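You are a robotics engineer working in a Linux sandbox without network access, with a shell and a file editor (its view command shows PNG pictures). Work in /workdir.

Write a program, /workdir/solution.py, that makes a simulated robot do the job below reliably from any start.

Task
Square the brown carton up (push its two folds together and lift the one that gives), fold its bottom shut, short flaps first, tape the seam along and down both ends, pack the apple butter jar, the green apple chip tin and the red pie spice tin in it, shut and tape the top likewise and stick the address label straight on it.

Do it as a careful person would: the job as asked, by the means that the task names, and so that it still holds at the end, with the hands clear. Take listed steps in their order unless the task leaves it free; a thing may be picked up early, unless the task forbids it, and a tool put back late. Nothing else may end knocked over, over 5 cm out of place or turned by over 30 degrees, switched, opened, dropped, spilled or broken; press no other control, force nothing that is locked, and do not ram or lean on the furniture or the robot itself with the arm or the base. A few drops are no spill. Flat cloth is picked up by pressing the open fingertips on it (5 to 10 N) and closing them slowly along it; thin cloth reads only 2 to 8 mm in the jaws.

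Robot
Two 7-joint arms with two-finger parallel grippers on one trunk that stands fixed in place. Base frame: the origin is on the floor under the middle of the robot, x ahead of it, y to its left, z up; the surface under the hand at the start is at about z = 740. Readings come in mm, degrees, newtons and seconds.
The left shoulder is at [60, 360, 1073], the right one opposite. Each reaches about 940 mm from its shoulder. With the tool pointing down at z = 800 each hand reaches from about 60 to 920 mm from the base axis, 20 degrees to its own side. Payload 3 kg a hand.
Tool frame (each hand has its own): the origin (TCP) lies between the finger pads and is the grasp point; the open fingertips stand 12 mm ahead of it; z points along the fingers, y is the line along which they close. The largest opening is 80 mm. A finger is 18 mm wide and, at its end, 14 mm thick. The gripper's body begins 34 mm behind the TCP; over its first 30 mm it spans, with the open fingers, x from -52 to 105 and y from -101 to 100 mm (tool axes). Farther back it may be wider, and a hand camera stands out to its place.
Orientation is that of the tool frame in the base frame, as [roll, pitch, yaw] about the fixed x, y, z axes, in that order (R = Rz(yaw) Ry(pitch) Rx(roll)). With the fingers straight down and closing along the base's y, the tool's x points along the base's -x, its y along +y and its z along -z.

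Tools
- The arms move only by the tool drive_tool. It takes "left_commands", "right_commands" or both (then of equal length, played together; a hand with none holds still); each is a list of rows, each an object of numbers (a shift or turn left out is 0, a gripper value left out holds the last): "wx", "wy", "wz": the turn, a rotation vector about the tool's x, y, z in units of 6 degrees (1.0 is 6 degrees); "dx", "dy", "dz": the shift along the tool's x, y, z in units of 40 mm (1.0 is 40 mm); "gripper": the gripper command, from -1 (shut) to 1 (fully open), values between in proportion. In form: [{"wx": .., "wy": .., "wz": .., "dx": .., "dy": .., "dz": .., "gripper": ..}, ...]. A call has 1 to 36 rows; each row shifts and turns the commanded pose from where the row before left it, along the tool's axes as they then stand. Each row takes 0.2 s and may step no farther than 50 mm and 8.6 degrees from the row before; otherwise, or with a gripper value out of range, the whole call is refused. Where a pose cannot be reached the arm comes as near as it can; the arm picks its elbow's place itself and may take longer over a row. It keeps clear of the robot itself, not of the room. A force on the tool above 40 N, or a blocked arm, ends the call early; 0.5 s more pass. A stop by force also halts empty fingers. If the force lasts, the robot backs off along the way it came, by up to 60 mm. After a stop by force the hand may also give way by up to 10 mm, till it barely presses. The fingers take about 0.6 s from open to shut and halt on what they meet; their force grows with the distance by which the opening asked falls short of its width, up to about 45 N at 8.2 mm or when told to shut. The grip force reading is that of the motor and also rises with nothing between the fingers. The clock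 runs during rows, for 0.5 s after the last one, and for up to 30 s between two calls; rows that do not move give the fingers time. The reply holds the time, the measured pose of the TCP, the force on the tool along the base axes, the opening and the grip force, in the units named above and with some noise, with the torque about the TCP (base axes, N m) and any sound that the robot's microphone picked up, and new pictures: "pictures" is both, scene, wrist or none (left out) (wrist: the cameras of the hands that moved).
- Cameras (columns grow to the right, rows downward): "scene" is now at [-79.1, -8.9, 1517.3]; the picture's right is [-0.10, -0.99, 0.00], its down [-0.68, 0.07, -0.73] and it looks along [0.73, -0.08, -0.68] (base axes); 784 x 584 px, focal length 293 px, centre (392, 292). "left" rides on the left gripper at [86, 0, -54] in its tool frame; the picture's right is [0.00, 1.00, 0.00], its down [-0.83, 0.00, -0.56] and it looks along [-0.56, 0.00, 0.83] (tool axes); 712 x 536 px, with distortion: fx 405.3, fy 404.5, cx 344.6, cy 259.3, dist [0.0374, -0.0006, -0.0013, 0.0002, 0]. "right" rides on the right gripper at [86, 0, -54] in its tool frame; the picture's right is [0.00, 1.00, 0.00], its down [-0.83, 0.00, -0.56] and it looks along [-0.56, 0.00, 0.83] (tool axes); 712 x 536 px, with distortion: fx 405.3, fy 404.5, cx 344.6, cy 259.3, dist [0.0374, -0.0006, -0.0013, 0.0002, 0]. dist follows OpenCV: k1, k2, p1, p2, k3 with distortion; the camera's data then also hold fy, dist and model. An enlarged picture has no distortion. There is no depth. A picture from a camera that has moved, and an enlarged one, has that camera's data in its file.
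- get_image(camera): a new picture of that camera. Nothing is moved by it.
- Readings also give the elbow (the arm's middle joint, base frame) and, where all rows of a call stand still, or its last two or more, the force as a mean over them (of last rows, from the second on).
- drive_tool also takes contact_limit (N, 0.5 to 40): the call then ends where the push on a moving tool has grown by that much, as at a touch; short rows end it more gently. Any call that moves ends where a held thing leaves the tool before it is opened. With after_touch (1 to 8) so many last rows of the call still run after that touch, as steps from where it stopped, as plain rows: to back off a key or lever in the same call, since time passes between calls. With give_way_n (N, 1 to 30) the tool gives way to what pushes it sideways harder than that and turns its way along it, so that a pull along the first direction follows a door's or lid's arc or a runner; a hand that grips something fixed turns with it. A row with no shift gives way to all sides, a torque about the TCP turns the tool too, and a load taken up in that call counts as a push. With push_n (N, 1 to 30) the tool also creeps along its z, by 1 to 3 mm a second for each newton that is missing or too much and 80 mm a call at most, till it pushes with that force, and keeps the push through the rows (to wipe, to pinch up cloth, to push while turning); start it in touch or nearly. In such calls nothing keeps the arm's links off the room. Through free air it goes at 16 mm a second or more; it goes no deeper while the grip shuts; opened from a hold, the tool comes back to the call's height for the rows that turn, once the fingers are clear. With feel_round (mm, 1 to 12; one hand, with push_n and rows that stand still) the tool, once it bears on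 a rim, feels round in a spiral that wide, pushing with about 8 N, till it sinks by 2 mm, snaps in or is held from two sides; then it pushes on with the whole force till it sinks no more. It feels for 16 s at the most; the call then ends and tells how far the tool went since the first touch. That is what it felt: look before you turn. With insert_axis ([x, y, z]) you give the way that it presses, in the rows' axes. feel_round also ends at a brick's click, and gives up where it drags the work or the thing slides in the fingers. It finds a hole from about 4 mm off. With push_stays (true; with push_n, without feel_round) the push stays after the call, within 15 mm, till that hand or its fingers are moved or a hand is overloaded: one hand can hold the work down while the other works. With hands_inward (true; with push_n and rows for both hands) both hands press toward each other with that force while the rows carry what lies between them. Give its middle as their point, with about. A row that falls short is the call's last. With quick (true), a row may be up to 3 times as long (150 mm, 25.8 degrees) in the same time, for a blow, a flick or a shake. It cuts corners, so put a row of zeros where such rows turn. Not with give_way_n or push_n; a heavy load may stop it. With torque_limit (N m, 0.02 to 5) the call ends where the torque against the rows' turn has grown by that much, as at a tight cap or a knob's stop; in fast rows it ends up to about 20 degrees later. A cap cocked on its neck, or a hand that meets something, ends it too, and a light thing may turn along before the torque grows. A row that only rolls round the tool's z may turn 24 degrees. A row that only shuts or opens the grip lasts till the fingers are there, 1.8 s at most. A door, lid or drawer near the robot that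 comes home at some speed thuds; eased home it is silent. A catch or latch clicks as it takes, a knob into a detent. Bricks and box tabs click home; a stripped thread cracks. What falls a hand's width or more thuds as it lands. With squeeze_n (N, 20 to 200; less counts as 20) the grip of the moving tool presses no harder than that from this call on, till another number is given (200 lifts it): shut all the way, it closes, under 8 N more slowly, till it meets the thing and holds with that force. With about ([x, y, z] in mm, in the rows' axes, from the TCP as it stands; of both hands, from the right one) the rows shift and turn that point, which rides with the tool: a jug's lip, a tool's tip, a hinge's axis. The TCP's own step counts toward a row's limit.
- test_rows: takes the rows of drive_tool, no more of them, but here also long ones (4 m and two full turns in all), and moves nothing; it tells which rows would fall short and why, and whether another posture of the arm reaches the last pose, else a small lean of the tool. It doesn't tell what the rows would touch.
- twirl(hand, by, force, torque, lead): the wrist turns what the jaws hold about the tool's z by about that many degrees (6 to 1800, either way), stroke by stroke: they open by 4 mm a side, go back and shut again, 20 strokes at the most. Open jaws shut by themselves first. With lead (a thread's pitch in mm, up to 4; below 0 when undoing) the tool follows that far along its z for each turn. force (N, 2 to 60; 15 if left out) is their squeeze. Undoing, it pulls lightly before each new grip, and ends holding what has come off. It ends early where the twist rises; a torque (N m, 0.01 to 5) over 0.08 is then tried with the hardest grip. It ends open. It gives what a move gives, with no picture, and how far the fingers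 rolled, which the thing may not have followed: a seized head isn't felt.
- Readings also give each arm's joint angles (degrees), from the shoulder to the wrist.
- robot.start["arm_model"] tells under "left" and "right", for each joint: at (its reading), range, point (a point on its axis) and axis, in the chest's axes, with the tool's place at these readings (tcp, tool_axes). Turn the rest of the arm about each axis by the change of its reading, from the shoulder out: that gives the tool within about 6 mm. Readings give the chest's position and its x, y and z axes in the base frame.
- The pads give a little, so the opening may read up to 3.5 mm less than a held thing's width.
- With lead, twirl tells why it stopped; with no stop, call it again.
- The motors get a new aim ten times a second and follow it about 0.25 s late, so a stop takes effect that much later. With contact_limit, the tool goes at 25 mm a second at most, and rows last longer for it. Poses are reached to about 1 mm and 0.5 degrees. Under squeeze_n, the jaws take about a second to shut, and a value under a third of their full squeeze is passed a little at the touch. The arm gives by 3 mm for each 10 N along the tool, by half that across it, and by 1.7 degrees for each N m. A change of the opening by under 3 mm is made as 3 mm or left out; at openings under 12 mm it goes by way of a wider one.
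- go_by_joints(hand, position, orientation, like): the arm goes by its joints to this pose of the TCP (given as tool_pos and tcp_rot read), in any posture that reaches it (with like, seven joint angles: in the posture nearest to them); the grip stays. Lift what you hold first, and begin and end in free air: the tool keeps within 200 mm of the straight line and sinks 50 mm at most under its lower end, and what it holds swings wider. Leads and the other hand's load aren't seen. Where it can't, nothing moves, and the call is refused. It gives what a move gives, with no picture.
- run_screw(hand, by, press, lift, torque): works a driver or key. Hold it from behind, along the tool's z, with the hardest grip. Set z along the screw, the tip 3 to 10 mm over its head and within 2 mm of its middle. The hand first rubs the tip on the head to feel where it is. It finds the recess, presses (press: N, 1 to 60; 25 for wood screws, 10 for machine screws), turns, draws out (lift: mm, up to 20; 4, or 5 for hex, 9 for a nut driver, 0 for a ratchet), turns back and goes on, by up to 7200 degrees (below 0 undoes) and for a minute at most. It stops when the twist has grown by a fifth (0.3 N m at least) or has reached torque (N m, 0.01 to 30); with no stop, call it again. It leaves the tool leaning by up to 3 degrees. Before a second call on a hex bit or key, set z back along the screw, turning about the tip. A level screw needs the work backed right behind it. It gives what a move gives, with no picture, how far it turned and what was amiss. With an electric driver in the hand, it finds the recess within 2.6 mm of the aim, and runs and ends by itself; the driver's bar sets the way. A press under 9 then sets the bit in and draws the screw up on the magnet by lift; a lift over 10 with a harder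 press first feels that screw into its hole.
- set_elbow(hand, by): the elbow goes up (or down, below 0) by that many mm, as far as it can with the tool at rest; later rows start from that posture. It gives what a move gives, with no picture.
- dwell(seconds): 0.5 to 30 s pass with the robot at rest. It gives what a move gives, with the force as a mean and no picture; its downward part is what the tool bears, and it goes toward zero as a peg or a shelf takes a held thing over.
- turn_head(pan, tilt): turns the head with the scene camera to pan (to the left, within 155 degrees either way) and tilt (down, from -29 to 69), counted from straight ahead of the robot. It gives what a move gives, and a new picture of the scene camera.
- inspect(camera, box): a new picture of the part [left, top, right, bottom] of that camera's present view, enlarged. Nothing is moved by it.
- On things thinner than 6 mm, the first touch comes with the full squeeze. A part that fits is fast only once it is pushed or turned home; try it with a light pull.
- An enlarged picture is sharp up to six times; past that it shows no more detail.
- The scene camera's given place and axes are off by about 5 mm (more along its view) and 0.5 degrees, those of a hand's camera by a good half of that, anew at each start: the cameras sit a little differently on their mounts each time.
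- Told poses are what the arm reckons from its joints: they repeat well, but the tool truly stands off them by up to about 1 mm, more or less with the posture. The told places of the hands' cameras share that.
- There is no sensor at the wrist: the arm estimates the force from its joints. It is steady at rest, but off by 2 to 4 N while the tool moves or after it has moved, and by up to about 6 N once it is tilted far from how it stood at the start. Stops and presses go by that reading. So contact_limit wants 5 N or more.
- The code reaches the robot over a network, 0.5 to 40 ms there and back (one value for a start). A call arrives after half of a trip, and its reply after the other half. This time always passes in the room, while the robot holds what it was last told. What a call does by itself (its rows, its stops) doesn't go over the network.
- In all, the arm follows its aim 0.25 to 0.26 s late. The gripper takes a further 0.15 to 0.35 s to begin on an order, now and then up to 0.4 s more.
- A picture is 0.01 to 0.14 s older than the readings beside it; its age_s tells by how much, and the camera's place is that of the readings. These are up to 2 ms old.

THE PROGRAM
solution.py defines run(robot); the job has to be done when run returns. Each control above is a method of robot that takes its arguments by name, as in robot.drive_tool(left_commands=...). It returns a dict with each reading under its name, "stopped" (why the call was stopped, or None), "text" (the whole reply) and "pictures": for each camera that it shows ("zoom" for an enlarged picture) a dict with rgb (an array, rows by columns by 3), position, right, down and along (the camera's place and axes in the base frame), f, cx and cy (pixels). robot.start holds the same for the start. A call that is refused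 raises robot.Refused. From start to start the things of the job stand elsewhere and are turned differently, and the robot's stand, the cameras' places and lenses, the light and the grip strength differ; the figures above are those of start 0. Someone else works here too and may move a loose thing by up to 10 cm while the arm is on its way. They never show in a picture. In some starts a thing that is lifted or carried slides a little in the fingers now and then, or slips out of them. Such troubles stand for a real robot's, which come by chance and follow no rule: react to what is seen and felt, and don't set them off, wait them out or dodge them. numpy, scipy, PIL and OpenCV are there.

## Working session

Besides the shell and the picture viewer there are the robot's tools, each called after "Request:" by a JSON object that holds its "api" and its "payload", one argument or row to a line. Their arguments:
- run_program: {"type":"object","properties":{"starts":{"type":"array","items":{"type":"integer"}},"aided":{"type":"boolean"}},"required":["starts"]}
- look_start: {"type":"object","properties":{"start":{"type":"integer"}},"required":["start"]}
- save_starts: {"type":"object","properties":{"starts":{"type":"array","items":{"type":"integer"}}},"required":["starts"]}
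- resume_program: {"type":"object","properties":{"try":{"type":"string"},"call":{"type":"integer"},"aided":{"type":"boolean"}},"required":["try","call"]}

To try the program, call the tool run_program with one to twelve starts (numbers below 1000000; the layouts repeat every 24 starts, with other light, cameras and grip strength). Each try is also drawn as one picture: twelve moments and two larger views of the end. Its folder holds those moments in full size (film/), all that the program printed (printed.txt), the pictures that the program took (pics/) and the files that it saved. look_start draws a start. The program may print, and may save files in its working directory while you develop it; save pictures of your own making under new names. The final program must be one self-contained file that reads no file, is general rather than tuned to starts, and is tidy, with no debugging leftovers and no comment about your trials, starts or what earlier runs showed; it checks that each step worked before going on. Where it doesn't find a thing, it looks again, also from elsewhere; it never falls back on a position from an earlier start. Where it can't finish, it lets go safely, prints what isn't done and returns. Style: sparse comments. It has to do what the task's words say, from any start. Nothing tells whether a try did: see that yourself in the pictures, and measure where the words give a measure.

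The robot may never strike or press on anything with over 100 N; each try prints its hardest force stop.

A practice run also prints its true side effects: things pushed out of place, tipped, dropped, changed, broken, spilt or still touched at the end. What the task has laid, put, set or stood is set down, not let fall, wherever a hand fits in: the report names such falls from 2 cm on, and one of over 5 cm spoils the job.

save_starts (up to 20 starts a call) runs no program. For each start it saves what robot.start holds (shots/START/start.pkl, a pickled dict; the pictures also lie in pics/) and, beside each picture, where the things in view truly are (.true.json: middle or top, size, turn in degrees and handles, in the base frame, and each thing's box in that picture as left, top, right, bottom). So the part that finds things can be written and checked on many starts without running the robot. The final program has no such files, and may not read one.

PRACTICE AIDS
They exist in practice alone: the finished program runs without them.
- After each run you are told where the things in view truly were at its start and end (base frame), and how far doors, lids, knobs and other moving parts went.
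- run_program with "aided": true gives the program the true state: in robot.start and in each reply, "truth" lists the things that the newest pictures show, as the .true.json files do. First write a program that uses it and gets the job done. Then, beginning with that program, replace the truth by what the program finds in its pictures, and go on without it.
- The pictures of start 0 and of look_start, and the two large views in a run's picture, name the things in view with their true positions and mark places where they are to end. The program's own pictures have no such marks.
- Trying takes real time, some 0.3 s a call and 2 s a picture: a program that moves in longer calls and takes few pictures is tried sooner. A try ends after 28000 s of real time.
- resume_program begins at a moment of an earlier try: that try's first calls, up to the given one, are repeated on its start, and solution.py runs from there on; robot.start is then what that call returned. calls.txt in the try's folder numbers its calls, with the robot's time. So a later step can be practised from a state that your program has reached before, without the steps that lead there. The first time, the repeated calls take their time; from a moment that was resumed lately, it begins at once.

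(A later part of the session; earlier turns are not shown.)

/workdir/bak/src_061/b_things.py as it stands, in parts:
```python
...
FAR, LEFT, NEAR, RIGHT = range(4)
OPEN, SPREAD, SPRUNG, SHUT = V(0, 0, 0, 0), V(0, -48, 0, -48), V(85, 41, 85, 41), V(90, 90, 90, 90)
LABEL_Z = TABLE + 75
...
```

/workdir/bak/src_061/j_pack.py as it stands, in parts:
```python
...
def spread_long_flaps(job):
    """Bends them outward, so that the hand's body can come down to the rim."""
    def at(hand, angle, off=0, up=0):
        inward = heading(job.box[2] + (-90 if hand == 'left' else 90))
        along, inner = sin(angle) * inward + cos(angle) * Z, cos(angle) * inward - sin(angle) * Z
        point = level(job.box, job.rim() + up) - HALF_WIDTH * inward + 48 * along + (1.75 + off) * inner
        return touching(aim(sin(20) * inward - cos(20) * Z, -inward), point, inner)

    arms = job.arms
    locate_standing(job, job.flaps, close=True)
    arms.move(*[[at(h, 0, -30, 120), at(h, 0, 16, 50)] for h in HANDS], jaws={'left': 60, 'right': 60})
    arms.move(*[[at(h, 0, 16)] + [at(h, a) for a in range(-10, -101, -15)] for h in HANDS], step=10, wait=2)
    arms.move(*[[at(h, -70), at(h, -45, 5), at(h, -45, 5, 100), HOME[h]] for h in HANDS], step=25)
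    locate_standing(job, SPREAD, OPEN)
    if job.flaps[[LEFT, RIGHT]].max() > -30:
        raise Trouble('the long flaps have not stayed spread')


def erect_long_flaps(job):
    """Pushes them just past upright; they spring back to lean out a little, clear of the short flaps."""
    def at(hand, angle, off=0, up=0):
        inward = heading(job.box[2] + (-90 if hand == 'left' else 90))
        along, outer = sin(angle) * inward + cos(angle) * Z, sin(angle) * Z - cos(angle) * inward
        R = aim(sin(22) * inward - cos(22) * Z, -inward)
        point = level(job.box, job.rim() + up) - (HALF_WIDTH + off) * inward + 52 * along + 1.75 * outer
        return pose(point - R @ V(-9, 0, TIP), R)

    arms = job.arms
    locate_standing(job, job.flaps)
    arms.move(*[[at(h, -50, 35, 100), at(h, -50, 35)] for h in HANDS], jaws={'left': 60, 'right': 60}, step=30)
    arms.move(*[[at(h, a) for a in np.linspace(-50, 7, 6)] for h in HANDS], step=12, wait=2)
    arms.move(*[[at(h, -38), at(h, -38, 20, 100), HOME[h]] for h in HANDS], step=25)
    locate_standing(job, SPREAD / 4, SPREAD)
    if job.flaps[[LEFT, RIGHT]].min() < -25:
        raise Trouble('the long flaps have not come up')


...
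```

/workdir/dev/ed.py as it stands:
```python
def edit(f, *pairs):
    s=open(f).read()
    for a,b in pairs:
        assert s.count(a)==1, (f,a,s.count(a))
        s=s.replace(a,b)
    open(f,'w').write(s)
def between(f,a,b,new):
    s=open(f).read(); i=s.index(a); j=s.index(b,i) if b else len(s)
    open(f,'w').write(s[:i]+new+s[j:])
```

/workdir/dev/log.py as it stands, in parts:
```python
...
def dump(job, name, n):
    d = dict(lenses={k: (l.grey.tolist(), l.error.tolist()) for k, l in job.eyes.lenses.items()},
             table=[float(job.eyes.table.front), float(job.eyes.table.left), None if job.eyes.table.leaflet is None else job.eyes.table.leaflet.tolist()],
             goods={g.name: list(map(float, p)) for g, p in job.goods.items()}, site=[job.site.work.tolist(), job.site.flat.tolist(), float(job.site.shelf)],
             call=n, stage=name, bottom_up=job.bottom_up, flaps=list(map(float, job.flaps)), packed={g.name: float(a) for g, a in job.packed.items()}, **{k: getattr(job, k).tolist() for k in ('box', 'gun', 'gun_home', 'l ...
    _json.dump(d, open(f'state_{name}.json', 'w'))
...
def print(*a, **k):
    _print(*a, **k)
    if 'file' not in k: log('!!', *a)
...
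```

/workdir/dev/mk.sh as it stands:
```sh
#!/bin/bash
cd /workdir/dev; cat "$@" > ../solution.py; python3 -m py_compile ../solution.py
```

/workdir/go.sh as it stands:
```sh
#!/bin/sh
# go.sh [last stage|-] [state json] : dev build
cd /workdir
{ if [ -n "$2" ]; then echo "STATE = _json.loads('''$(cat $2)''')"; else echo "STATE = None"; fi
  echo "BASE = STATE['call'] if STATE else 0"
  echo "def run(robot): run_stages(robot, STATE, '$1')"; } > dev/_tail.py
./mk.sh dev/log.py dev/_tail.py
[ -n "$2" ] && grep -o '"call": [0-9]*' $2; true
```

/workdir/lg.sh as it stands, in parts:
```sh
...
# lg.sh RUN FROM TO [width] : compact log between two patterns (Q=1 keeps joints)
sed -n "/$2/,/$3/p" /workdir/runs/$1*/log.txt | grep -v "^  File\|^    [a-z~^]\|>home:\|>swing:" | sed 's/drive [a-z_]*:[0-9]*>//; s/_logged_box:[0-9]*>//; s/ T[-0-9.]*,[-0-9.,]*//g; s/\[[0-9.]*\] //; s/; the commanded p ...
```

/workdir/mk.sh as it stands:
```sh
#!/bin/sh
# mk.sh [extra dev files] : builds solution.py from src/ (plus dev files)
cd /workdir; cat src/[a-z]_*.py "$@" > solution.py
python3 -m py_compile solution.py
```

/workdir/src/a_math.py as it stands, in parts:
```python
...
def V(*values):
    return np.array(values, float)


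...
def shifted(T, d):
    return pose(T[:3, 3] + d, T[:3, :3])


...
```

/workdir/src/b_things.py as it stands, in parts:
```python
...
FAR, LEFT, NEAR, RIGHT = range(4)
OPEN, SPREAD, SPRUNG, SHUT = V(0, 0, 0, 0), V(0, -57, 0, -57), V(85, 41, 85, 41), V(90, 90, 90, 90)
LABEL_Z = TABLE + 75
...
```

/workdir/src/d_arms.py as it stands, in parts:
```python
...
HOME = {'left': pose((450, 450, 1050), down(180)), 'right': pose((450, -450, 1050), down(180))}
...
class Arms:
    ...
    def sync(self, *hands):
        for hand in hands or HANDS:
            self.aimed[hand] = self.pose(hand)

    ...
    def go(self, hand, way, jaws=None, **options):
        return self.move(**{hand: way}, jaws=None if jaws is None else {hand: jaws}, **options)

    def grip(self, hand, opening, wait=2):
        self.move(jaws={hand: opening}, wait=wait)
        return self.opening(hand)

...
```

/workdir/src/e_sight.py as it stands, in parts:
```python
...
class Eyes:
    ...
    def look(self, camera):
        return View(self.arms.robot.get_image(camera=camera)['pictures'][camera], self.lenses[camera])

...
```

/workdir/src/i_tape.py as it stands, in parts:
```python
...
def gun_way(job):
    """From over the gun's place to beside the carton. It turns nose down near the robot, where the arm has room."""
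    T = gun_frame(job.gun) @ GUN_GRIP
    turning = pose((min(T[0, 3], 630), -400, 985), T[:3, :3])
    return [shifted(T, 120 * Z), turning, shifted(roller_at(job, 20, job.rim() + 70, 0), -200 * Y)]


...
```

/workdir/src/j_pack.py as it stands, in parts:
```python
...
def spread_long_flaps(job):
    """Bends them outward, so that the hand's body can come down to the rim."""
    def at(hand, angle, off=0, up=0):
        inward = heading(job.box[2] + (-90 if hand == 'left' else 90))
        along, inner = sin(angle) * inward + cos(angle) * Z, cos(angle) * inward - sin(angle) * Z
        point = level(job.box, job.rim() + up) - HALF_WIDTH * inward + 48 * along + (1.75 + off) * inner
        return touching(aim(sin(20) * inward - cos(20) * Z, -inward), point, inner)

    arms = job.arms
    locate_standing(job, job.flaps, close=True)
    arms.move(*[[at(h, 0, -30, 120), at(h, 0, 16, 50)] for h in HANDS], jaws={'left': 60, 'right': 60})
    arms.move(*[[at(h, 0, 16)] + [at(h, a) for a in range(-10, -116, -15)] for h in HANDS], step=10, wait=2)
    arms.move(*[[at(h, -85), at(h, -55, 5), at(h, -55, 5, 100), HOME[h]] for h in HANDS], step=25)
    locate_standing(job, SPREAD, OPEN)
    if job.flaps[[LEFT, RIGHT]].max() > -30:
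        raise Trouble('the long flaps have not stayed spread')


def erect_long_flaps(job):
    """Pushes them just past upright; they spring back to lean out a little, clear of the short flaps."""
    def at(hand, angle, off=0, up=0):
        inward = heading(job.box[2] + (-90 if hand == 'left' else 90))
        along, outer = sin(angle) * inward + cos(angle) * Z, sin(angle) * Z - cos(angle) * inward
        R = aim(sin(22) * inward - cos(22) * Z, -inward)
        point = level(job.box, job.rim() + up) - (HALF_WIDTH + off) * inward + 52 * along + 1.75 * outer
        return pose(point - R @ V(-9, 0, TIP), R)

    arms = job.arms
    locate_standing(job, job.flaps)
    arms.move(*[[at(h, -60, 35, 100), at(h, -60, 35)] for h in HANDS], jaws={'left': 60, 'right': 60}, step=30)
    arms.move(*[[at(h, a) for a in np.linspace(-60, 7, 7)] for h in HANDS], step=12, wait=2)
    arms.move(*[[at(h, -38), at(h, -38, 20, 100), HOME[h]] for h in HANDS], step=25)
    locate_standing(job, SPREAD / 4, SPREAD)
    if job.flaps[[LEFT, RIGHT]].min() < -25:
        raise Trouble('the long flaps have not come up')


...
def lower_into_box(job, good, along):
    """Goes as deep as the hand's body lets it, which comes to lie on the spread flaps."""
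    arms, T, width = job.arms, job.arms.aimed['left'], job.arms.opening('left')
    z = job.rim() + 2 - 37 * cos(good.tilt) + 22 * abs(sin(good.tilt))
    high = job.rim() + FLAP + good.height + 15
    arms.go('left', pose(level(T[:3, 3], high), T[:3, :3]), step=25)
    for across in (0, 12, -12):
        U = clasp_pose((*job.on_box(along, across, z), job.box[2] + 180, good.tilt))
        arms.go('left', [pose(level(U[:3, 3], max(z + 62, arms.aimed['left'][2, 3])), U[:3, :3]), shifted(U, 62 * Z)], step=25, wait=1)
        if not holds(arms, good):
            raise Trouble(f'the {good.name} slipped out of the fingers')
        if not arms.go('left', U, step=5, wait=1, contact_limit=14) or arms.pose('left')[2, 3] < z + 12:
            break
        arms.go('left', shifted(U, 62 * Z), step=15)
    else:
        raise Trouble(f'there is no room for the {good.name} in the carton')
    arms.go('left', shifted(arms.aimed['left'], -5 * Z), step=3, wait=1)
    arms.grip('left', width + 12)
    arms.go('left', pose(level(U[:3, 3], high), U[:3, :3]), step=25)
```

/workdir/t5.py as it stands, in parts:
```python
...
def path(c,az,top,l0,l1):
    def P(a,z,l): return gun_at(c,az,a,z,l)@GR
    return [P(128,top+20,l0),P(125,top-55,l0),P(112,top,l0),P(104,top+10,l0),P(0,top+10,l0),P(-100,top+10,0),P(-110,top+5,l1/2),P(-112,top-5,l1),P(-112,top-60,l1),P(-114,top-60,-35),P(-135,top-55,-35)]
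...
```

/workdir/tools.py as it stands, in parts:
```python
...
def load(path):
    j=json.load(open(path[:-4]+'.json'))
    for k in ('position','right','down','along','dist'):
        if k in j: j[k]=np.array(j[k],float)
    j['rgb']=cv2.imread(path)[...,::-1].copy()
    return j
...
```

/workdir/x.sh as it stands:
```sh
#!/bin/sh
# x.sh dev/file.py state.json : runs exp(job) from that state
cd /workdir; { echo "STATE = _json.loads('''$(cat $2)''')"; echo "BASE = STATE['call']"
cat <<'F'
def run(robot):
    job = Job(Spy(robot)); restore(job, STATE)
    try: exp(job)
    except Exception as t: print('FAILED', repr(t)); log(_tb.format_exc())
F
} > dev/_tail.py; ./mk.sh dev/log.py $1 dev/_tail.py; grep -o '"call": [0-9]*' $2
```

```bash
cd /workdir && cat > /tmp/e.py <<'E'
import sys; sys.path.insert(0,'dev')
from ed import *
edit('src/j_pack.py',
("range(-10, -116, -15)","range(-10, -101, -15)"),
("[[at(h, -85), at(h, -55, 5), at(h, -55, 5, 100), HOME[h]]","[[at(h, -70), at(h, -45, 5), at(h, -45, 5, 100), HOME[h]]"),
("[[at(h, -60, 35, 100), at(h, -60, 35)]","[[at(h, -50, 35, 100), at(h, -50, 35)]"),
("np.linspace(-60, 7, 7)","np.linspace(-50, 7, 6)"),
("""    arms.go('left', shifted(arms.aimed['left'], -5 * Z), step=3, wait=1)
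    arms.grip('left', width + 12)
""","""    push = 12 if abs(good.tilt) > 10 else 20
    arms.go('left', [], wait=5, push_n=push, push_stays=True)
    arms.go('left', [], jaws=width + 12, wait=5, push_n=push)
    arms.sync('left')
"""))
edit('src/b_things.py',("V(0, -57, 0, -57)","V(0, -48, 0, -48)"))
E
python3 /tmp/e.py; ./go.sh red runs/061_start7/state_upright.json
```

```text
"call": 231
```

Request:
{"api": "resume_program", "payload": {
  "try": "061_start7",
  "call": 231,
  "aided": true
}}

```text
start 7: the program ran to its end; ended at 637 s after 75 calls; force stops 0; side effects: none; picture: runs/068_start7/film.png
truly, at the start (base frame, mm): brown carton middle [697.0, 163.0, 742.0], turned -79.0 degrees; apple butter jar middle [721.0, 322.0, 773.0], turned -121.0 degrees; brown carton inside top [653.0, 155.0, 813.0], turned -79.0 degrees; green apple chip tin middle [851.0, 395.0, 775.0], turned -155.0 degrees; red pie spice tin middle [554.0, 312.0, 767.0], turned -173.0 degrees; address label middle [579.0, -167.0, 815.0], turned -86.0 degrees; brown carton left bottom flap middle [611.0, 178.0, 748.0], turned to 0.0 degrees (shut 90.0, open 0.0); brown carton left wall middle [692.0, 193.0, 748.0], turned to 2.0 degrees (shut 90.0, open 0.0); brown carton front bottom flap middle [612.0, 148.0, 742.0], turned to 0.0 degrees (shut 90.0, open 0.0); label feeder middle [605.0, -166.0, 777.0], turned -86.0 degrees; brown carton left top flap middle [773.0, 208.0, 748.0], turned to 0.0 degrees (shut 90.0, open 0.0); brown carton back bottom flap middle [638.0, 10.0, 751.0], turned to 0.0 degrees (shut 90.0, open 0.0); brown carton right bottom flap middle [647.0, -19.0, 744.0], turned to -0.0 degrees (shut 90.0, open 0.0); brown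 carton front top flap middle [782.0, 179.0, 742.0], turned to 0.0 degrees (shut 90.0, open 0.0)
truly, at the end (base frame, mm): brown carton middle [610.0, -43.0, 792.0], turned -179.0 degrees; apple butter jar middle [669.0, 30.0, 780.0], turned -167.0 degrees; brown carton inside top [609.0, 29.0, 748.0], turned -179.0 degrees; green apple chip tin middle [559.0, 27.0, 782.0], turned -154.0 degrees; red pie spice tin middle [617.0, 28.0, 771.0], turned 126.0 degrees; address label middle [579.0, -167.0, 815.0], turned -86.0 degrees; brown carton right top flap middle [507.0, 27.0, 875.0], turned to -0.3 degrees (shut 90.0, open 0.0); brown carton back top flap middle [606.0, 127.0, 867.0], turned to -48.7 degrees (shut 90.0, open 0.0); brown carton front top flap middle [611.0, -70.0, 867.0], turned to -47.8 degrees (shut 90.0, open 0.0); brown carton left top flap middle [711.0, 31.0, 875.0], turned to -0.4 degrees (shut 90.0, open 0.0); brown carton back wall middle [607.0, 101.0, 792.0], turned to 90.1 degrees (shut 90.0, open 0.0); brown carton right wall middle [507.0, 27.0, 792.0], turned to 89.9 degrees (shut 90.0, open 0.0); brown carton left wall middle [710.0, 31.0, 792.0], turned to 89.9 degrees (shut 90.0, open 0.0); brown carton right bottom flap middle [542.0, 27.0, 746.0], turned to 89.9 degrees (shut 90.0, open 0.0); brown carton back bottom flap middle [608.0, 65.0, 742.0], turned to 90.2 degrees (shut 90.0, open 0.0); brown carton front bottom flap middle [609.0, -7.0, 742.0], turned to 90.2 degrees (shut 90.0, open 0.0)
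truly, parts that move: brown carton left bottom flap turns from 90 (shut) to 0 (open) degrees: 0 at the start, 0 to 89.9 on the way, 89.9 at the end; brown carton left wall turns from 90 (shut) to 0 (open) degrees: 2 at the start, 2 to 89.9 on the way, 89.9 at the end; brown carton front bottom flap turns from 90 (shut) to 0 (open) degrees: 0 at the start, 0 to 90.3 on the way, 90.2 at the end; brown carton left top flap turns from 90 (shut) to 0 (open) degrees: 0 at the start, -0.4 to 0 on the way, -0.4 at the end; brown carton back bottom flap turns from 90 (shut) to 0 (open) degrees: 0 at the start, 0 to 90.3 on the way, 90.2 at the end; brown carton right bottom flap turns from 90 (shut) to 0 (open) degrees: -0 at the start, -0 to 89.9 on the way, 89.9 at the end; brown carton front top flap turns from 90 (shut) to 0 (open) degrees: 0 at the start, -95 to 0.5 on the way, -47.8 at the end; brown carton back top flap turns from 90 (shut) to 0 (open) degrees: 1.5 at the start, -96.7 to 1.5 on the way, -48.7 at the end
Trying again: stopped in row 12 (left hand): the held thing left the tool; the commanded pose is now the measured one
done to red, call 306
```

```bash
cd /workdir && grep 'lower_into_box\|goods_inside {' runs/068*/log.txt | sed 's/.*|l //; s/ q[-0-9,]*//; s/STOP stopped in row \([0-9]*\).*/S\1/' | cut -c1-150
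```

```text
p657.4,539.5,995.1 F0.9,0.5,-4.4 o51.1 g20 
p670.6,30.6,879.8 F0.5,1.0,-2.0 o50.8 g20 
p670.1,30.1,824.2 F0.4,0.6,9.8 o50.8 g19 
p670.5,29.9,823.5 F-1.8,1.3,10.3 o50.8 g20 
p670.5,29.9,823.3 F-2.9,2.0,11.4 o62.8 g0 
p671.2,31.1,988.9 F0.7,-0.7,-1.9 o62.8 g0 
      goods_inside {'gold': 68.2}
p554.9,541.4,999.9 F1.0,-0.1,-1.3 o53.4 g20 
p553.4,28.6,889.8 F0.6,0.6,-3.1 o53.4 g20 
p554.8,28.1,832.9 F0.8,1.4,9.4 o53.4 g20 
p554.9,28.3,832.1 F4.7,0.5,9.6 o53.4 g20 
p554.5,28.0,830.7 F4.1,1.5,10.8 o65.3 g0 
p551.3,29.1,993.3 F1.0,0.8,-2.2 o65.3 g0 
      goods_inside {'gold': 63.3, 'green': -47.6}
p558.6,641.6,985.2 F1.9,0.1,-2.9 o43.0 g21 
p583.7,361.9,984.3 F1.3,0.2,-2.0 o4.1 g0 S12
      goods_inside {'gold': 63.8, 'green': -47.1}
p560.8,422.2,984.6 F-0.1,1.6,-2.3 o43.0 g20 
p613.9,29.8,871.5 F1.3,-0.1,-1.3 o43.0 g19 
p615.5,29.1,820.2 F0.1,1.3,3.8 o43.0 g20 S14
p616.4,27.8,814.8 F-1.6,0.0,16.3 o43.0 g20 
p616.6,28.0,813.1 F-4.2,1.7,18.5 o55.0 g0 
p616.2,30.9,973.1 F1.4,0.1,-1.4 o55.0 g0 
      goods_inside {'gold': 62.9, 'green': -46.8, 'red': 11.2}
```

```bash
cd /workdir && cat > dev/x1.py <<'E'
def exp(job):
    arms = job.arms
    job.box = V(650, -4.7, -4.3); job.gun = V(783, -555, job.gun[2])
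    start = arms.aimed['right']
    way = gun_way(job)
    for k in range(5):
        arms.go('right', way[::-1][:2], step=25, turn=6)
        job.eyes.look('right')
        arms.go('right', [way[2], start], step=25, turn=6)
E
python3 - <<'E'
import json
d=json.load(open('/workdir/runs/061_start1/state_fold1.json')); print(d['gun'],d['box']); d['call']=187; json.dump(d,open('/workdir/dev/s1.json','w'))
E
./x.sh dev/x1.py dev/s1.json
```

```text
[780.5666957559533, -526.3855835695845, 10.388771420477138] [650.0442974851524, -4.7491564370662775, -4.345749618420503]
"call": 187
```

Request:
{"api": "resume_program", "payload": {
  "try": "061_start1",
  "call": 187,
  "aided": true
}}

```text
start 1: the program ran to its end; ended at 492 s after 16 calls; force stops 0; side effects: parcel gun is still touched; picture: runs/069_start1/film.png
truly, at the start (base frame, mm): brown carton middle [730.0, -40.0, 742.0], turned -90.0 degrees; apple butter jar middle [653.0, 194.0, 773.0], turned -56.0 degrees; brown carton inside top [685.0, -40.0, 813.0], turned -90.0 degrees; green apple chip tin middle [687.0, 276.0, 775.0], turned 80.0 degrees; red pie spice tin middle [719.0, 100.0, 767.0], turned -21.0 degrees; address label middle [650.0, -390.0, 815.0], turned -90.0 degrees; brown carton back bottom flap middle [644.0, -180.0, 751.0], turned to 0.0 degrees (shut 90.0, open 0.0); brown carton right bottom flap middle [648.0, -210.0, 744.0], turned to -0.0 degrees (shut 90.0, open 0.0); label feeder middle [676.0, -390.0, 777.0], turned -90.0 degrees; brown carton left bottom flap middle [648.0, -10.0, 748.0], turned to 0.0 degrees (shut 90.0, open 0.0); brown carton back wall middle [730.0, -180.0, 751.0], turned to 178.0 degrees (shut 90.0, open 0.0); brown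 carton left wall middle [730.0, -10.0, 748.0], turned to 2.0 degrees (shut 90.0, open 0.0); brown carton front bottom flap middle [644.0, -40.0, 742.0], turned to 0.0 degrees (shut 90.0, open 0.0)
truly, at the end (base frame, mm): brown carton middle [534.0, -26.0, 861.0], turned -36.0 degrees; apple butter jar middle [806.0, 376.0, 773.0], turned -56.0 degrees; brown carton inside top [576.0, 32.0, 906.0], turned -36.0 degrees; green apple chip tin middle [605.0, 374.0, 775.0], turned 50.0 degrees; red pie spice tin middle [707.0, 377.0, 767.0], turned 24.0 degrees; address label middle [650.0, -390.0, 815.0], turned -90.0 degrees; red tape gun middle [780.0, -15.0, 1138.0], turned 37.0 degrees; brown carton right bottom flap middle [630.0, -6.0, 910.0], turned to 86.9 degrees (shut 90.0, open 0.0); brown carton back bottom flap middle [602.0, 68.0, 934.0], turned to 51.8 degrees (shut 90.0, open 0.0); brown carton front bottom flap middle [551.0, -3.0, 934.0], turned to 51.8 degrees (shut 90.0, open 0.0); brown carton right wall middle [659.0, -27.0, 861.0], turned to 89.9 degrees (shut 90.0, open 0.0); brown carton back wall middle [619.0, 91.0, 861.0], turned to 90.1 degrees (shut 90.0, open 0.0); brown carton left bottom flap middle [523.0, 71.0, 910.0], turned to 86.9 degrees (shut 90.0, open 0.0); brown carton left wall middle [494.0, 92.0, 861.0], turned to 89.9 degrees (shut 90.0, open 0.0); brown carton back top flap middle [619.0, 91.0, 775.0], turned to 0.5 degrees (shut 90.0, open 0.0)
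truly, parts that move: brown carton back bottom flap turns from 90 (shut) to 0 (open) degrees: 0 at the start, -11.3 to 90 on the way, 51.8 at the end; brown carton right bottom flap turns from 90 (shut) to 0 (open) degrees: -0 at the start, -0 to 111.7 on the way, 86.9 at the end; brown carton left bottom flap turns from 90 (shut) to 0 (open) degrees: 0 at the start, 0 to 111.3 on the way, 86.9 at the end; brown carton back wall turns from 90 (shut) to 0 (open) degrees: 178 at the start, 45 to 178 on the way, 90.1 at the end; brown carton left wall turns from 90 (shut) to 0 (open) degrees: 2 at the start, 2 to 135 on the way, 89.9 at the end; brown carton front bottom flap turns from 90 (shut) to 0 (open) degrees: 0 at the start, 0 to 90.3 on the way, 51.8 at the end; brown carton back top flap turns from 90 (shut) to 0 (open) degrees: 0 at the start, 0 to 9.2 on the way, 0.5 at the end; brown carton left top flap turns from 90 (shut) to 0 (open) degrees: 0 at the start, 0 to 0 on the way, 0 at the end
```

```bash
cd /workdir && grep drive runs/069*/log.txt | cut -c1-190
```

```text
189 [431.0] drive exp:1963 |r p629.3,-400.5,986.2 F1.0,0.5,-4.4 T-0.22,0.21,-0.01 o21.9 g24 q26,6,-30,130,10,33,-23 
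191 [437.8] drive exp:1965 |r p760.8,-8.5,1179.8 F-2.2,-5.7,-5.5 T0.33,0.14,-0.14 o21.9 g24 q27,32,-17,79,91,72,72 
192 [444.8] drive exp:1963 |r p628.9,-400.2,985.6 F0.7,0.5,-2.7 T-0.10,0.35,0.02 o21.9 g24 q26,6,-30,130,11,33,-23 
194 [451.6] drive exp:1965 |r p761.7,-8.1,1179.5 F-1.6,-5.2,-5.8 T0.24,0.13,-0.13 o21.9 g24 q27,32,-17,79,92,72,71 
195 [458.4] drive exp:1963 |r p629.0,-399.6,985.3 F2.2,-0.6,-3.7 T-0.15,0.41,-0.03 o21.9 g24 q26,6,-31,130,10,33,-22 
197 [465.2] drive exp:1965 |r p761.8,-8.4,1179.4 F-1.2,-3.4,-6.4 T0.42,0.26,-0.07 o21.9 g24 q28,32,-18,79,91,72,72 
198 [471.9] drive exp:1963 |r p628.4,-399.6,985.6 F2.6,0.5,-3.5 T-0.24,0.53,0.06 o21.9 g23 q27,6,-32,130,10,33,-23 
200 [478.7] drive exp:1965 |r p760.8,-8.6,1179.6 F-1.6,-6.4,-6.0 T0.46,0.26,-0.03 o21.9 g24 q28,32,-18,79,92,72,72 
201 [485.5] drive exp:1963 |r p628.7,-399.9,985.8 F0.0,-0.1,-3.0 T-0.01,0.32,0.10 o21.9 g24 q28,6,-32,130,11,33,-23 
203 [492.3] drive exp:1965 |r p761.1,-8.5,1179.2 F-1.3,-4.8,-5.6 T0.32,0.42,-0.07 o21.9 g24 q28,32,-18,79,92,72,72 
```

```bash
cd /workdir; ls; wc -l src/*; cat go.sh mk.sh
```

```text
__pycache__
aik.py
bak
dev
ds.py
go.sh
kin.py
lg.sh
lib.py
mk.sh
mont.py
pics
runs
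shots
solution.py
src
start0
t1.py
t10.py
t11.py
t12.py
t2.py
t3.py
t4.py
t5.py
t6.py
t7.py
t8.py
t9.py
tools.py
v
x.sh
  120 src/a_math.py
   97 src/b_things.py
  299 src/c_eyes.py
  190 src/d_arms.py
   78 src/e_sight.py
  252 src/f_job.py
  169 src/g_square.py
  126 src/h_close.py
  258 src/i_tape.py
  158 src/j_pack.py
   93 src/k_label.py
   33 src/z_run.py
 1873 total
#!/bin/sh
# go.sh [last stage|-] [state json] : dev build
cd /workdir
{ if [ -n "$2" ]; then echo "STATE = _json.loads('''$(cat $2)''')"; else echo "STATE = None"; fi
  echo "BASE = STATE['call'] if STATE else 0"
  echo "def run(robot): run_stages(robot, STATE, '$1')"; } > dev/_tail.py
./mk.sh dev/log.py dev/_tail.py
[ -n "$2" ] && grep -o '"call": [0-9]*' $2; true
#!/bin/sh
# mk.sh [extra dev files] : builds solution.py from src/ (plus dev files)
cd /workdir; cat src/[a-z]_*.py "$@" > solution.py
python3 -m py_compile solution.py
```

```bash
cd /workdir; cat src/z_run.py src/f_job.py
```

```text
# ---------------------------------------------------------------- the job

STEPS = (  # what it is, how it is done and how often it may be tried
    ('finding the things', look_round, 2),
    ('making room', make_room, 6),
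    ('squaring the carton up', square_up, 4),
    ('standing it bottom up', stand_bottom_up, 3),
    ('folding the bottom shut', fold_flaps, 4),
    ('taping the bottom', tape_seam, 3),
    ('tipping the carton on end', tip_on_end, 3),
    ('standing it upright', stand_upright, 3),
    ('spreading the top flaps', spread_long_flaps, 3),
    *((f'packing the {good.name}', partial(pack_good, good), 5) for good in GOODS),
    ('raising the top flaps', erect_long_flaps, 3),
    ('folding the top shut', fold_flaps, 4),
    ('taping the top', tape_seam, 3),
    ('putting the tape gun back', return_gun, 3),
    ('sticking the label on', stick_label, 1),
    ('pressing the label down', press_label, 2))


def run(robot):
    job = Job(robot)
    for k, (_, step, tries) in enumerate(STEPS):
        try:
            job.attempt(step, tries)
        except Exception as trouble:
            print(f'Stopped: {trouble}. Not done: {", ".join(name for name, _, _ in STEPS[k:])}.')
            job.arms.let_go()
            return
    print('The carton is packed, taped and labelled.')


# ---------------------------------------------------------------- the job's state

Site = namedtuple('Site', 'work flat shelf')


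class Job:
    def __init__(self, robot):
        self.arms = Arms(robot)
        self.eyes = Eyes(self.arms)
        self.goods = {}  # those that stand on the table
        self.packed = {}
        self.fold_heights = itertools.cycle((9, 10.5, 8))
        self.box = self.gun = self.gun_home = self.label = self.site = self.lifted = None
        self.bottom_up, self.flaps, self.tape_run = True, OPEN, False

    def rim(self):
        """The height of the upper long flaps' hinges."""
        return TABLE + 2 * LONG_HINGE + (FLAP if self.bottom_up else CARD / 2) + 0.5

    def on_box(self, along, across, z):
        return level(self.box, z) + along * heading(self.box[2]) + across * heading(self.box[2] + 90)

    def attempt(self, step, tries=3):
        """Repeats a step, which looks afresh each time, until it works."""
        for tries_left in reversed(range(tries)):
            try:
                return step(self)
            except Trouble as trouble:
                if not tries_left:
                    raise
                print(f'Trying again: {trouble}')
                self.arms.let_go()

    def obstacles(self):
        return self.goods if self.bottom_up else {**self.goods, OPEN_CARTON: self.box}

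    def locate_flat_carton(self):
        self.arms.home()
        place = find_flat_carton(self.eyes.zoom_at(self.box, 230), self.eyes.table)
        self.box = self.eyes.search('flat carton', find_flat_carton, 'left') if place is None else place

    def locate_box(self, name, shape, guesses=((),), doubt=(), above=0):
        """Fits the carton's place near where it should be, and any further parameters from their guesses."""
        self.arms.home()
        options = dict(doubt=V(30, 30, 15, *doubt))
        for radius, shifts in ((150, (0,)), (250, (-70, 0, 70))):
            views = [self.eyes.zoom_at(self.box, radius, 260)]
            starts = [V(*self.box + shift, *guess) for shift in block(shifts, shifts, (0,)) for guess in guesses]
            found = best_fit(shape, starts, views[0], 'card', 0.7, reaches=(30, 20, 10, 5, 3, 2), **options)
            if found is not None:
                break
        else:
            raise Trouble(f'the carton is not seen {name}')
        if above:
            views.append(self.eyes.look_over('left', found, above, 170, found[2] + 180))
            found, _ = fit(shape, found, views, 'card', (5, 3, 2), **options)
            self.arms.home('left')
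        self.box = found[:3]
        return found[3:], views


def look_round(job):
    """Finds everything and picks the places to work at."""
    eyes = job.eyes
    job.arms.home()
    job.box = eyes.survey()
    job.gun = eyes.search('tape gun', find_gun, 'right')
    job.label = eyes.search('address label', find_label, 'right')
    for good in GOODS:
        job.goods[good] = look_for(job, good)[:2]
    feeder_side = feeder_outline(job.label)[:, 1].max()
    table = eyes.table
    free_to = table.front + 380 if table.leaflet is None else table.leaflet[:, 0].min()
    x = max(table.front + 90, min(610, free_to - 225))
    flat = V(x, max(40, feeder_side + 305), -90)
    # This place and turn of the seam leave the taping arm the most room in its joints.
    y, azimuth = (np.interp(x, (525, 610, 645), values) for values in ((80, 10, -15), (10, 1, -3)))
    work = V(x, max(y, feeder_side + 130), azimuth)
    job.site = Site(work, flat, max(flat[1] + 335, job.box[1] + 250))


# ---------------------------------------------------------------- the jar and the tins

HAND_POINTS = np.vstack([block((-9, 9), (-54, -40, 40, 54), (TIP,)), block((-9, 9), (-66, 66), (-9,)),
                         block((-28, 28), range(-102, 103, 17), (-37, -68, -100)), block((-52,), (-20, 20), (-45, -83)),
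                         block((50, 68, 86), (-13, 13), (-37,)), block((105,), (-13, 13), (-52,)),
                         drum((0, 0), 48, (-110, -140))[::3]])
FIRM, SHALLOW = 16, 2  # how far from a good's top the TCP holds it
RAISING = ((180, -30), (0, 50))  # turns and tilts from which the hand can bring a fallen good upright

# The camera lies toward the azimuth; a positive tilt raises it.
Clasp = namedtuple('Clasp', 'x y z azimuth tilt')


def clasp_pose(clasp, up=0):
    x, y, z, azimuth, tilt = clasp
    return pose((x, y, z + up), aim(sin(tilt) * heading(azimuth) - cos(tilt) * Z, heading(azimuth)))


def clasp_way(start, end, up):
    return [clasp_pose(clasp, up) for clasp in np.linspace(start, end, 10)]


def upright_clasps(good, place, tilts, depth):
    return [Clasp(*place, TABLE + good.height - depth, azimuth, tilt) for tilt in tilts for azimuth in range(75, 256, 15)]


def fallen_clasps(good, place, turns_and_tilts):
    grip = level(place) - (good.height / 2 - FIRM) * heading(place[2])
    return [Clasp(*grip[:2], TABLE + good.radius + 2, (place[2] + turn + 40) % 360 - 40, tilt) for turn, tilt in turns_and_tilts]


def room(good, things, points):
    """How far the points keep from the things other than that good."""
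    return min([np.hypot(*(points[points[:, 2] < TABLE + other.height + 8, :2] - place[:2]).T).min(initial=999) - other.radius
                for other, place in things.items() if other != good], default=50)


def best_clasp(good, things, clasps):
    """The one in which the left hand keeps clearest of the other things and of its joints' limits, or None."""
    rated = []
    for clasp in clasps:
        clear = room(good, things, carry(clasp_pose(clasp), HAND_POINTS))
        margin = leeway('left', clasp_pose(clasp), clasp_pose(clasp, 110)) if clear > 7 else -1
        if margin > 5:
            rated.append((min(clear, 25) + min(margin, 25) - 0.3 * abs(clasp.tilt) - 0.04 * abs(clasp.azimuth - 180), clasp))
    return max(rated)[1] if rated else None


def packing_clasp(good, things):
    return best_clasp(good, things, upright_clasps(good, things[good], [good.tilt], SHALLOW))


def holds(arms, good):
    return abs(arms.opening('left') + 1.5 - 2 * good.lid_radius) < 6


def look_for(job, good):
    return job.eyes.search(good.name, lambda view, table: find_good(view, table, good, job.gun), 'left')


def approach(job, good, clasp):
    """Brings the open hand over a standing good and aims the clasp anew by its camera."""
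    arms, top = job.arms, TABLE + good.height - clasp.z
    arms.go('left', [clasp_pose(clasp, 130), clasp_pose(clasp, top + 50)], jaws=80)
    arms.go('left', clasp_pose(clasp, top + 26), step=15, wait=2)
    place = best_fit(partial(lid, good), [clasp[:2]], job.eyes.look('left'), good.colour, 0.4, reaches=(10, 5, 3))
    if place is None or apart(place, clasp) > 10:
        raise Trouble(f'the {good.name} is not where it was')
    return Clasp(*place, *clasp[2:])


def take_good(job, good, clasp):
    arms = job.arms
    if arms.go('left', clasp_pose(clasp), step=10, wait=1, contact_limit=9):
        raise Trouble(f'the fingers struck the {good.name}')
    arms.grip('left', 0)
    if not holds(arms, good):
        raise Trouble(f'the fingers missed the {good.name}')


def move_good(job, good, start, end):
    """Carries it no higher than the things on the way demand, and sets it down."""
    arms, held = job.arms, drum((0, 0), good.radius + 10, (TABLE + 10,))
    swept = np.vstack([[*carry(T, HAND_POINTS), *held + level(T[:3, 3], 0)] for T in clasp_way(start, end, 26)[1:-1]])
    up = 26 if room(good, job.obstacles(), swept) > 7 else 92
    take_good(job, good, start)
    arms.go('left', clasp_way(start, end, up) + [clasp_pose(end, 20)], step=20, turn=6)
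    if not holds(arms, good):
        raise Trouble(f'the {good.name} slipped out of the fingers')
    arms.go('left', clasp_pose(end, -1), step=5, wait=1, contact_limit=7)
    arms.grip('left', 80)
    arms.go('left', clasp_pose(end, 110), step=25)
    job.goods[good] = V(end.x, end.y)


def shelved(job, good):
    return job.goods[good][1] > job.site.shelf - 8 and packing_clasp(good, job.goods) is not None


def shelf_places(job, good):
    """Free places beside the working area from which this good, and those already there, can be packed."""
    table, shelf = job.eyes.table, job.site.shelf
    near = max(table.front + 50, 480)
    spots = block(np.arange(near, 810, 20), np.arange(shelf, table.left - 45, 20), (0,))[:, :2]
    for spacing, spot in itertools.product((95, 75), sorted(spots, key=lambda p: p[0] + 0.7 * p[1])):
        goods = {**job.goods, good: spot}
        if all(apart(spot, place) > spacing for other, place in goods.items() if other != good):
            if all(packing_clasp(other, goods) for other in goods if other == good or shelved(job, other)):
                yield spot


def plan_aside(job, goods):
    """The first of these goods that can be put aside, with the clasps for taking it and for setting it down."""
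    for good in goods:
        pick = partial(best_clasp, good, job.obstacles())
        start = pick(upright_clasps(good, job.goods[good], (0, -15, -25, -35, -42), FIRM))
        for spot in shelf_places(job, good) if start else ():
            end = pick(upright_clasps(good, spot, [start.tilt], FIRM))
            if end:
                return good, start, end
    raise Trouble('the goods stand so that the hand cannot get at them')


def put_aside(job, goods):
    good, start, end = plan_aside(job, goods)
    move_good(job, good, approach(job, good, start), end)


def plan_raising(job, good, place):
    """Clasps that stand a fallen good on the shelf or lay it where this can be done next, or None."""
    pick = partial(best_clasp, good, job.obstacles())
    for hold in (*RAISING, *itertools.product((180, 0), (0, -20, 25))):
        start = pick(fallen_clasps(good, place, [hold]))
        for spot in shelf_places(job, good) if start else ():
            if hold in RAISING:
                end = pick(upright_clasps(good, spot, [start.tilt - math.copysign(90, start.tilt)], FIRM))
            else:
                places = [p for p in block(spot[:1], spot[1:], range(-90, 91, 30)) if pick(fallen_clasps(good, p, RAISING))]
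                end = pick([clasp for p in places for clasp in fallen_clasps(good, p, [hold])])
            if end and leeway('left', *clasp_way(start, end, 60)) > 5:
                return start, end
    return None


def locate_goods(job):
    """Finds the goods that are still on the table, and stands up any that has fallen over."""
    for _ in range(6):
        places = {good: look_for(job, good) for good in job.goods}
        job.goods = {good: place[:2] for good, place in places.items()}
        fallen = next((good for good in places if len(places[good]) == 3), None)
        if fallen is None:
            return
        clasps = plan_raising(job, fallen, places[fallen])
        if clasps:
            job.arms.go('left', [clasp_pose(clasps[0], up) for up in (220, 130, 70)], jaws=80, step=30)
            move_good(job, fallen, *clasps)
        else:
            put_aside(job, [good for good in places if 0 < apart(places[good], places[fallen]) < 130])
    raise Trouble('the goods do not stay upright')


def make_room(job):
    for _ in range(6):
        locate_goods(job)
        in_the_way = [good for good in GOODS if not shelved(job, good)]
        if not in_the_way:
            return
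        put_aside(job, sorted(in_the_way, key=lambda good: -good.tilt))
    raise Trouble('the goods are still in the way')
```

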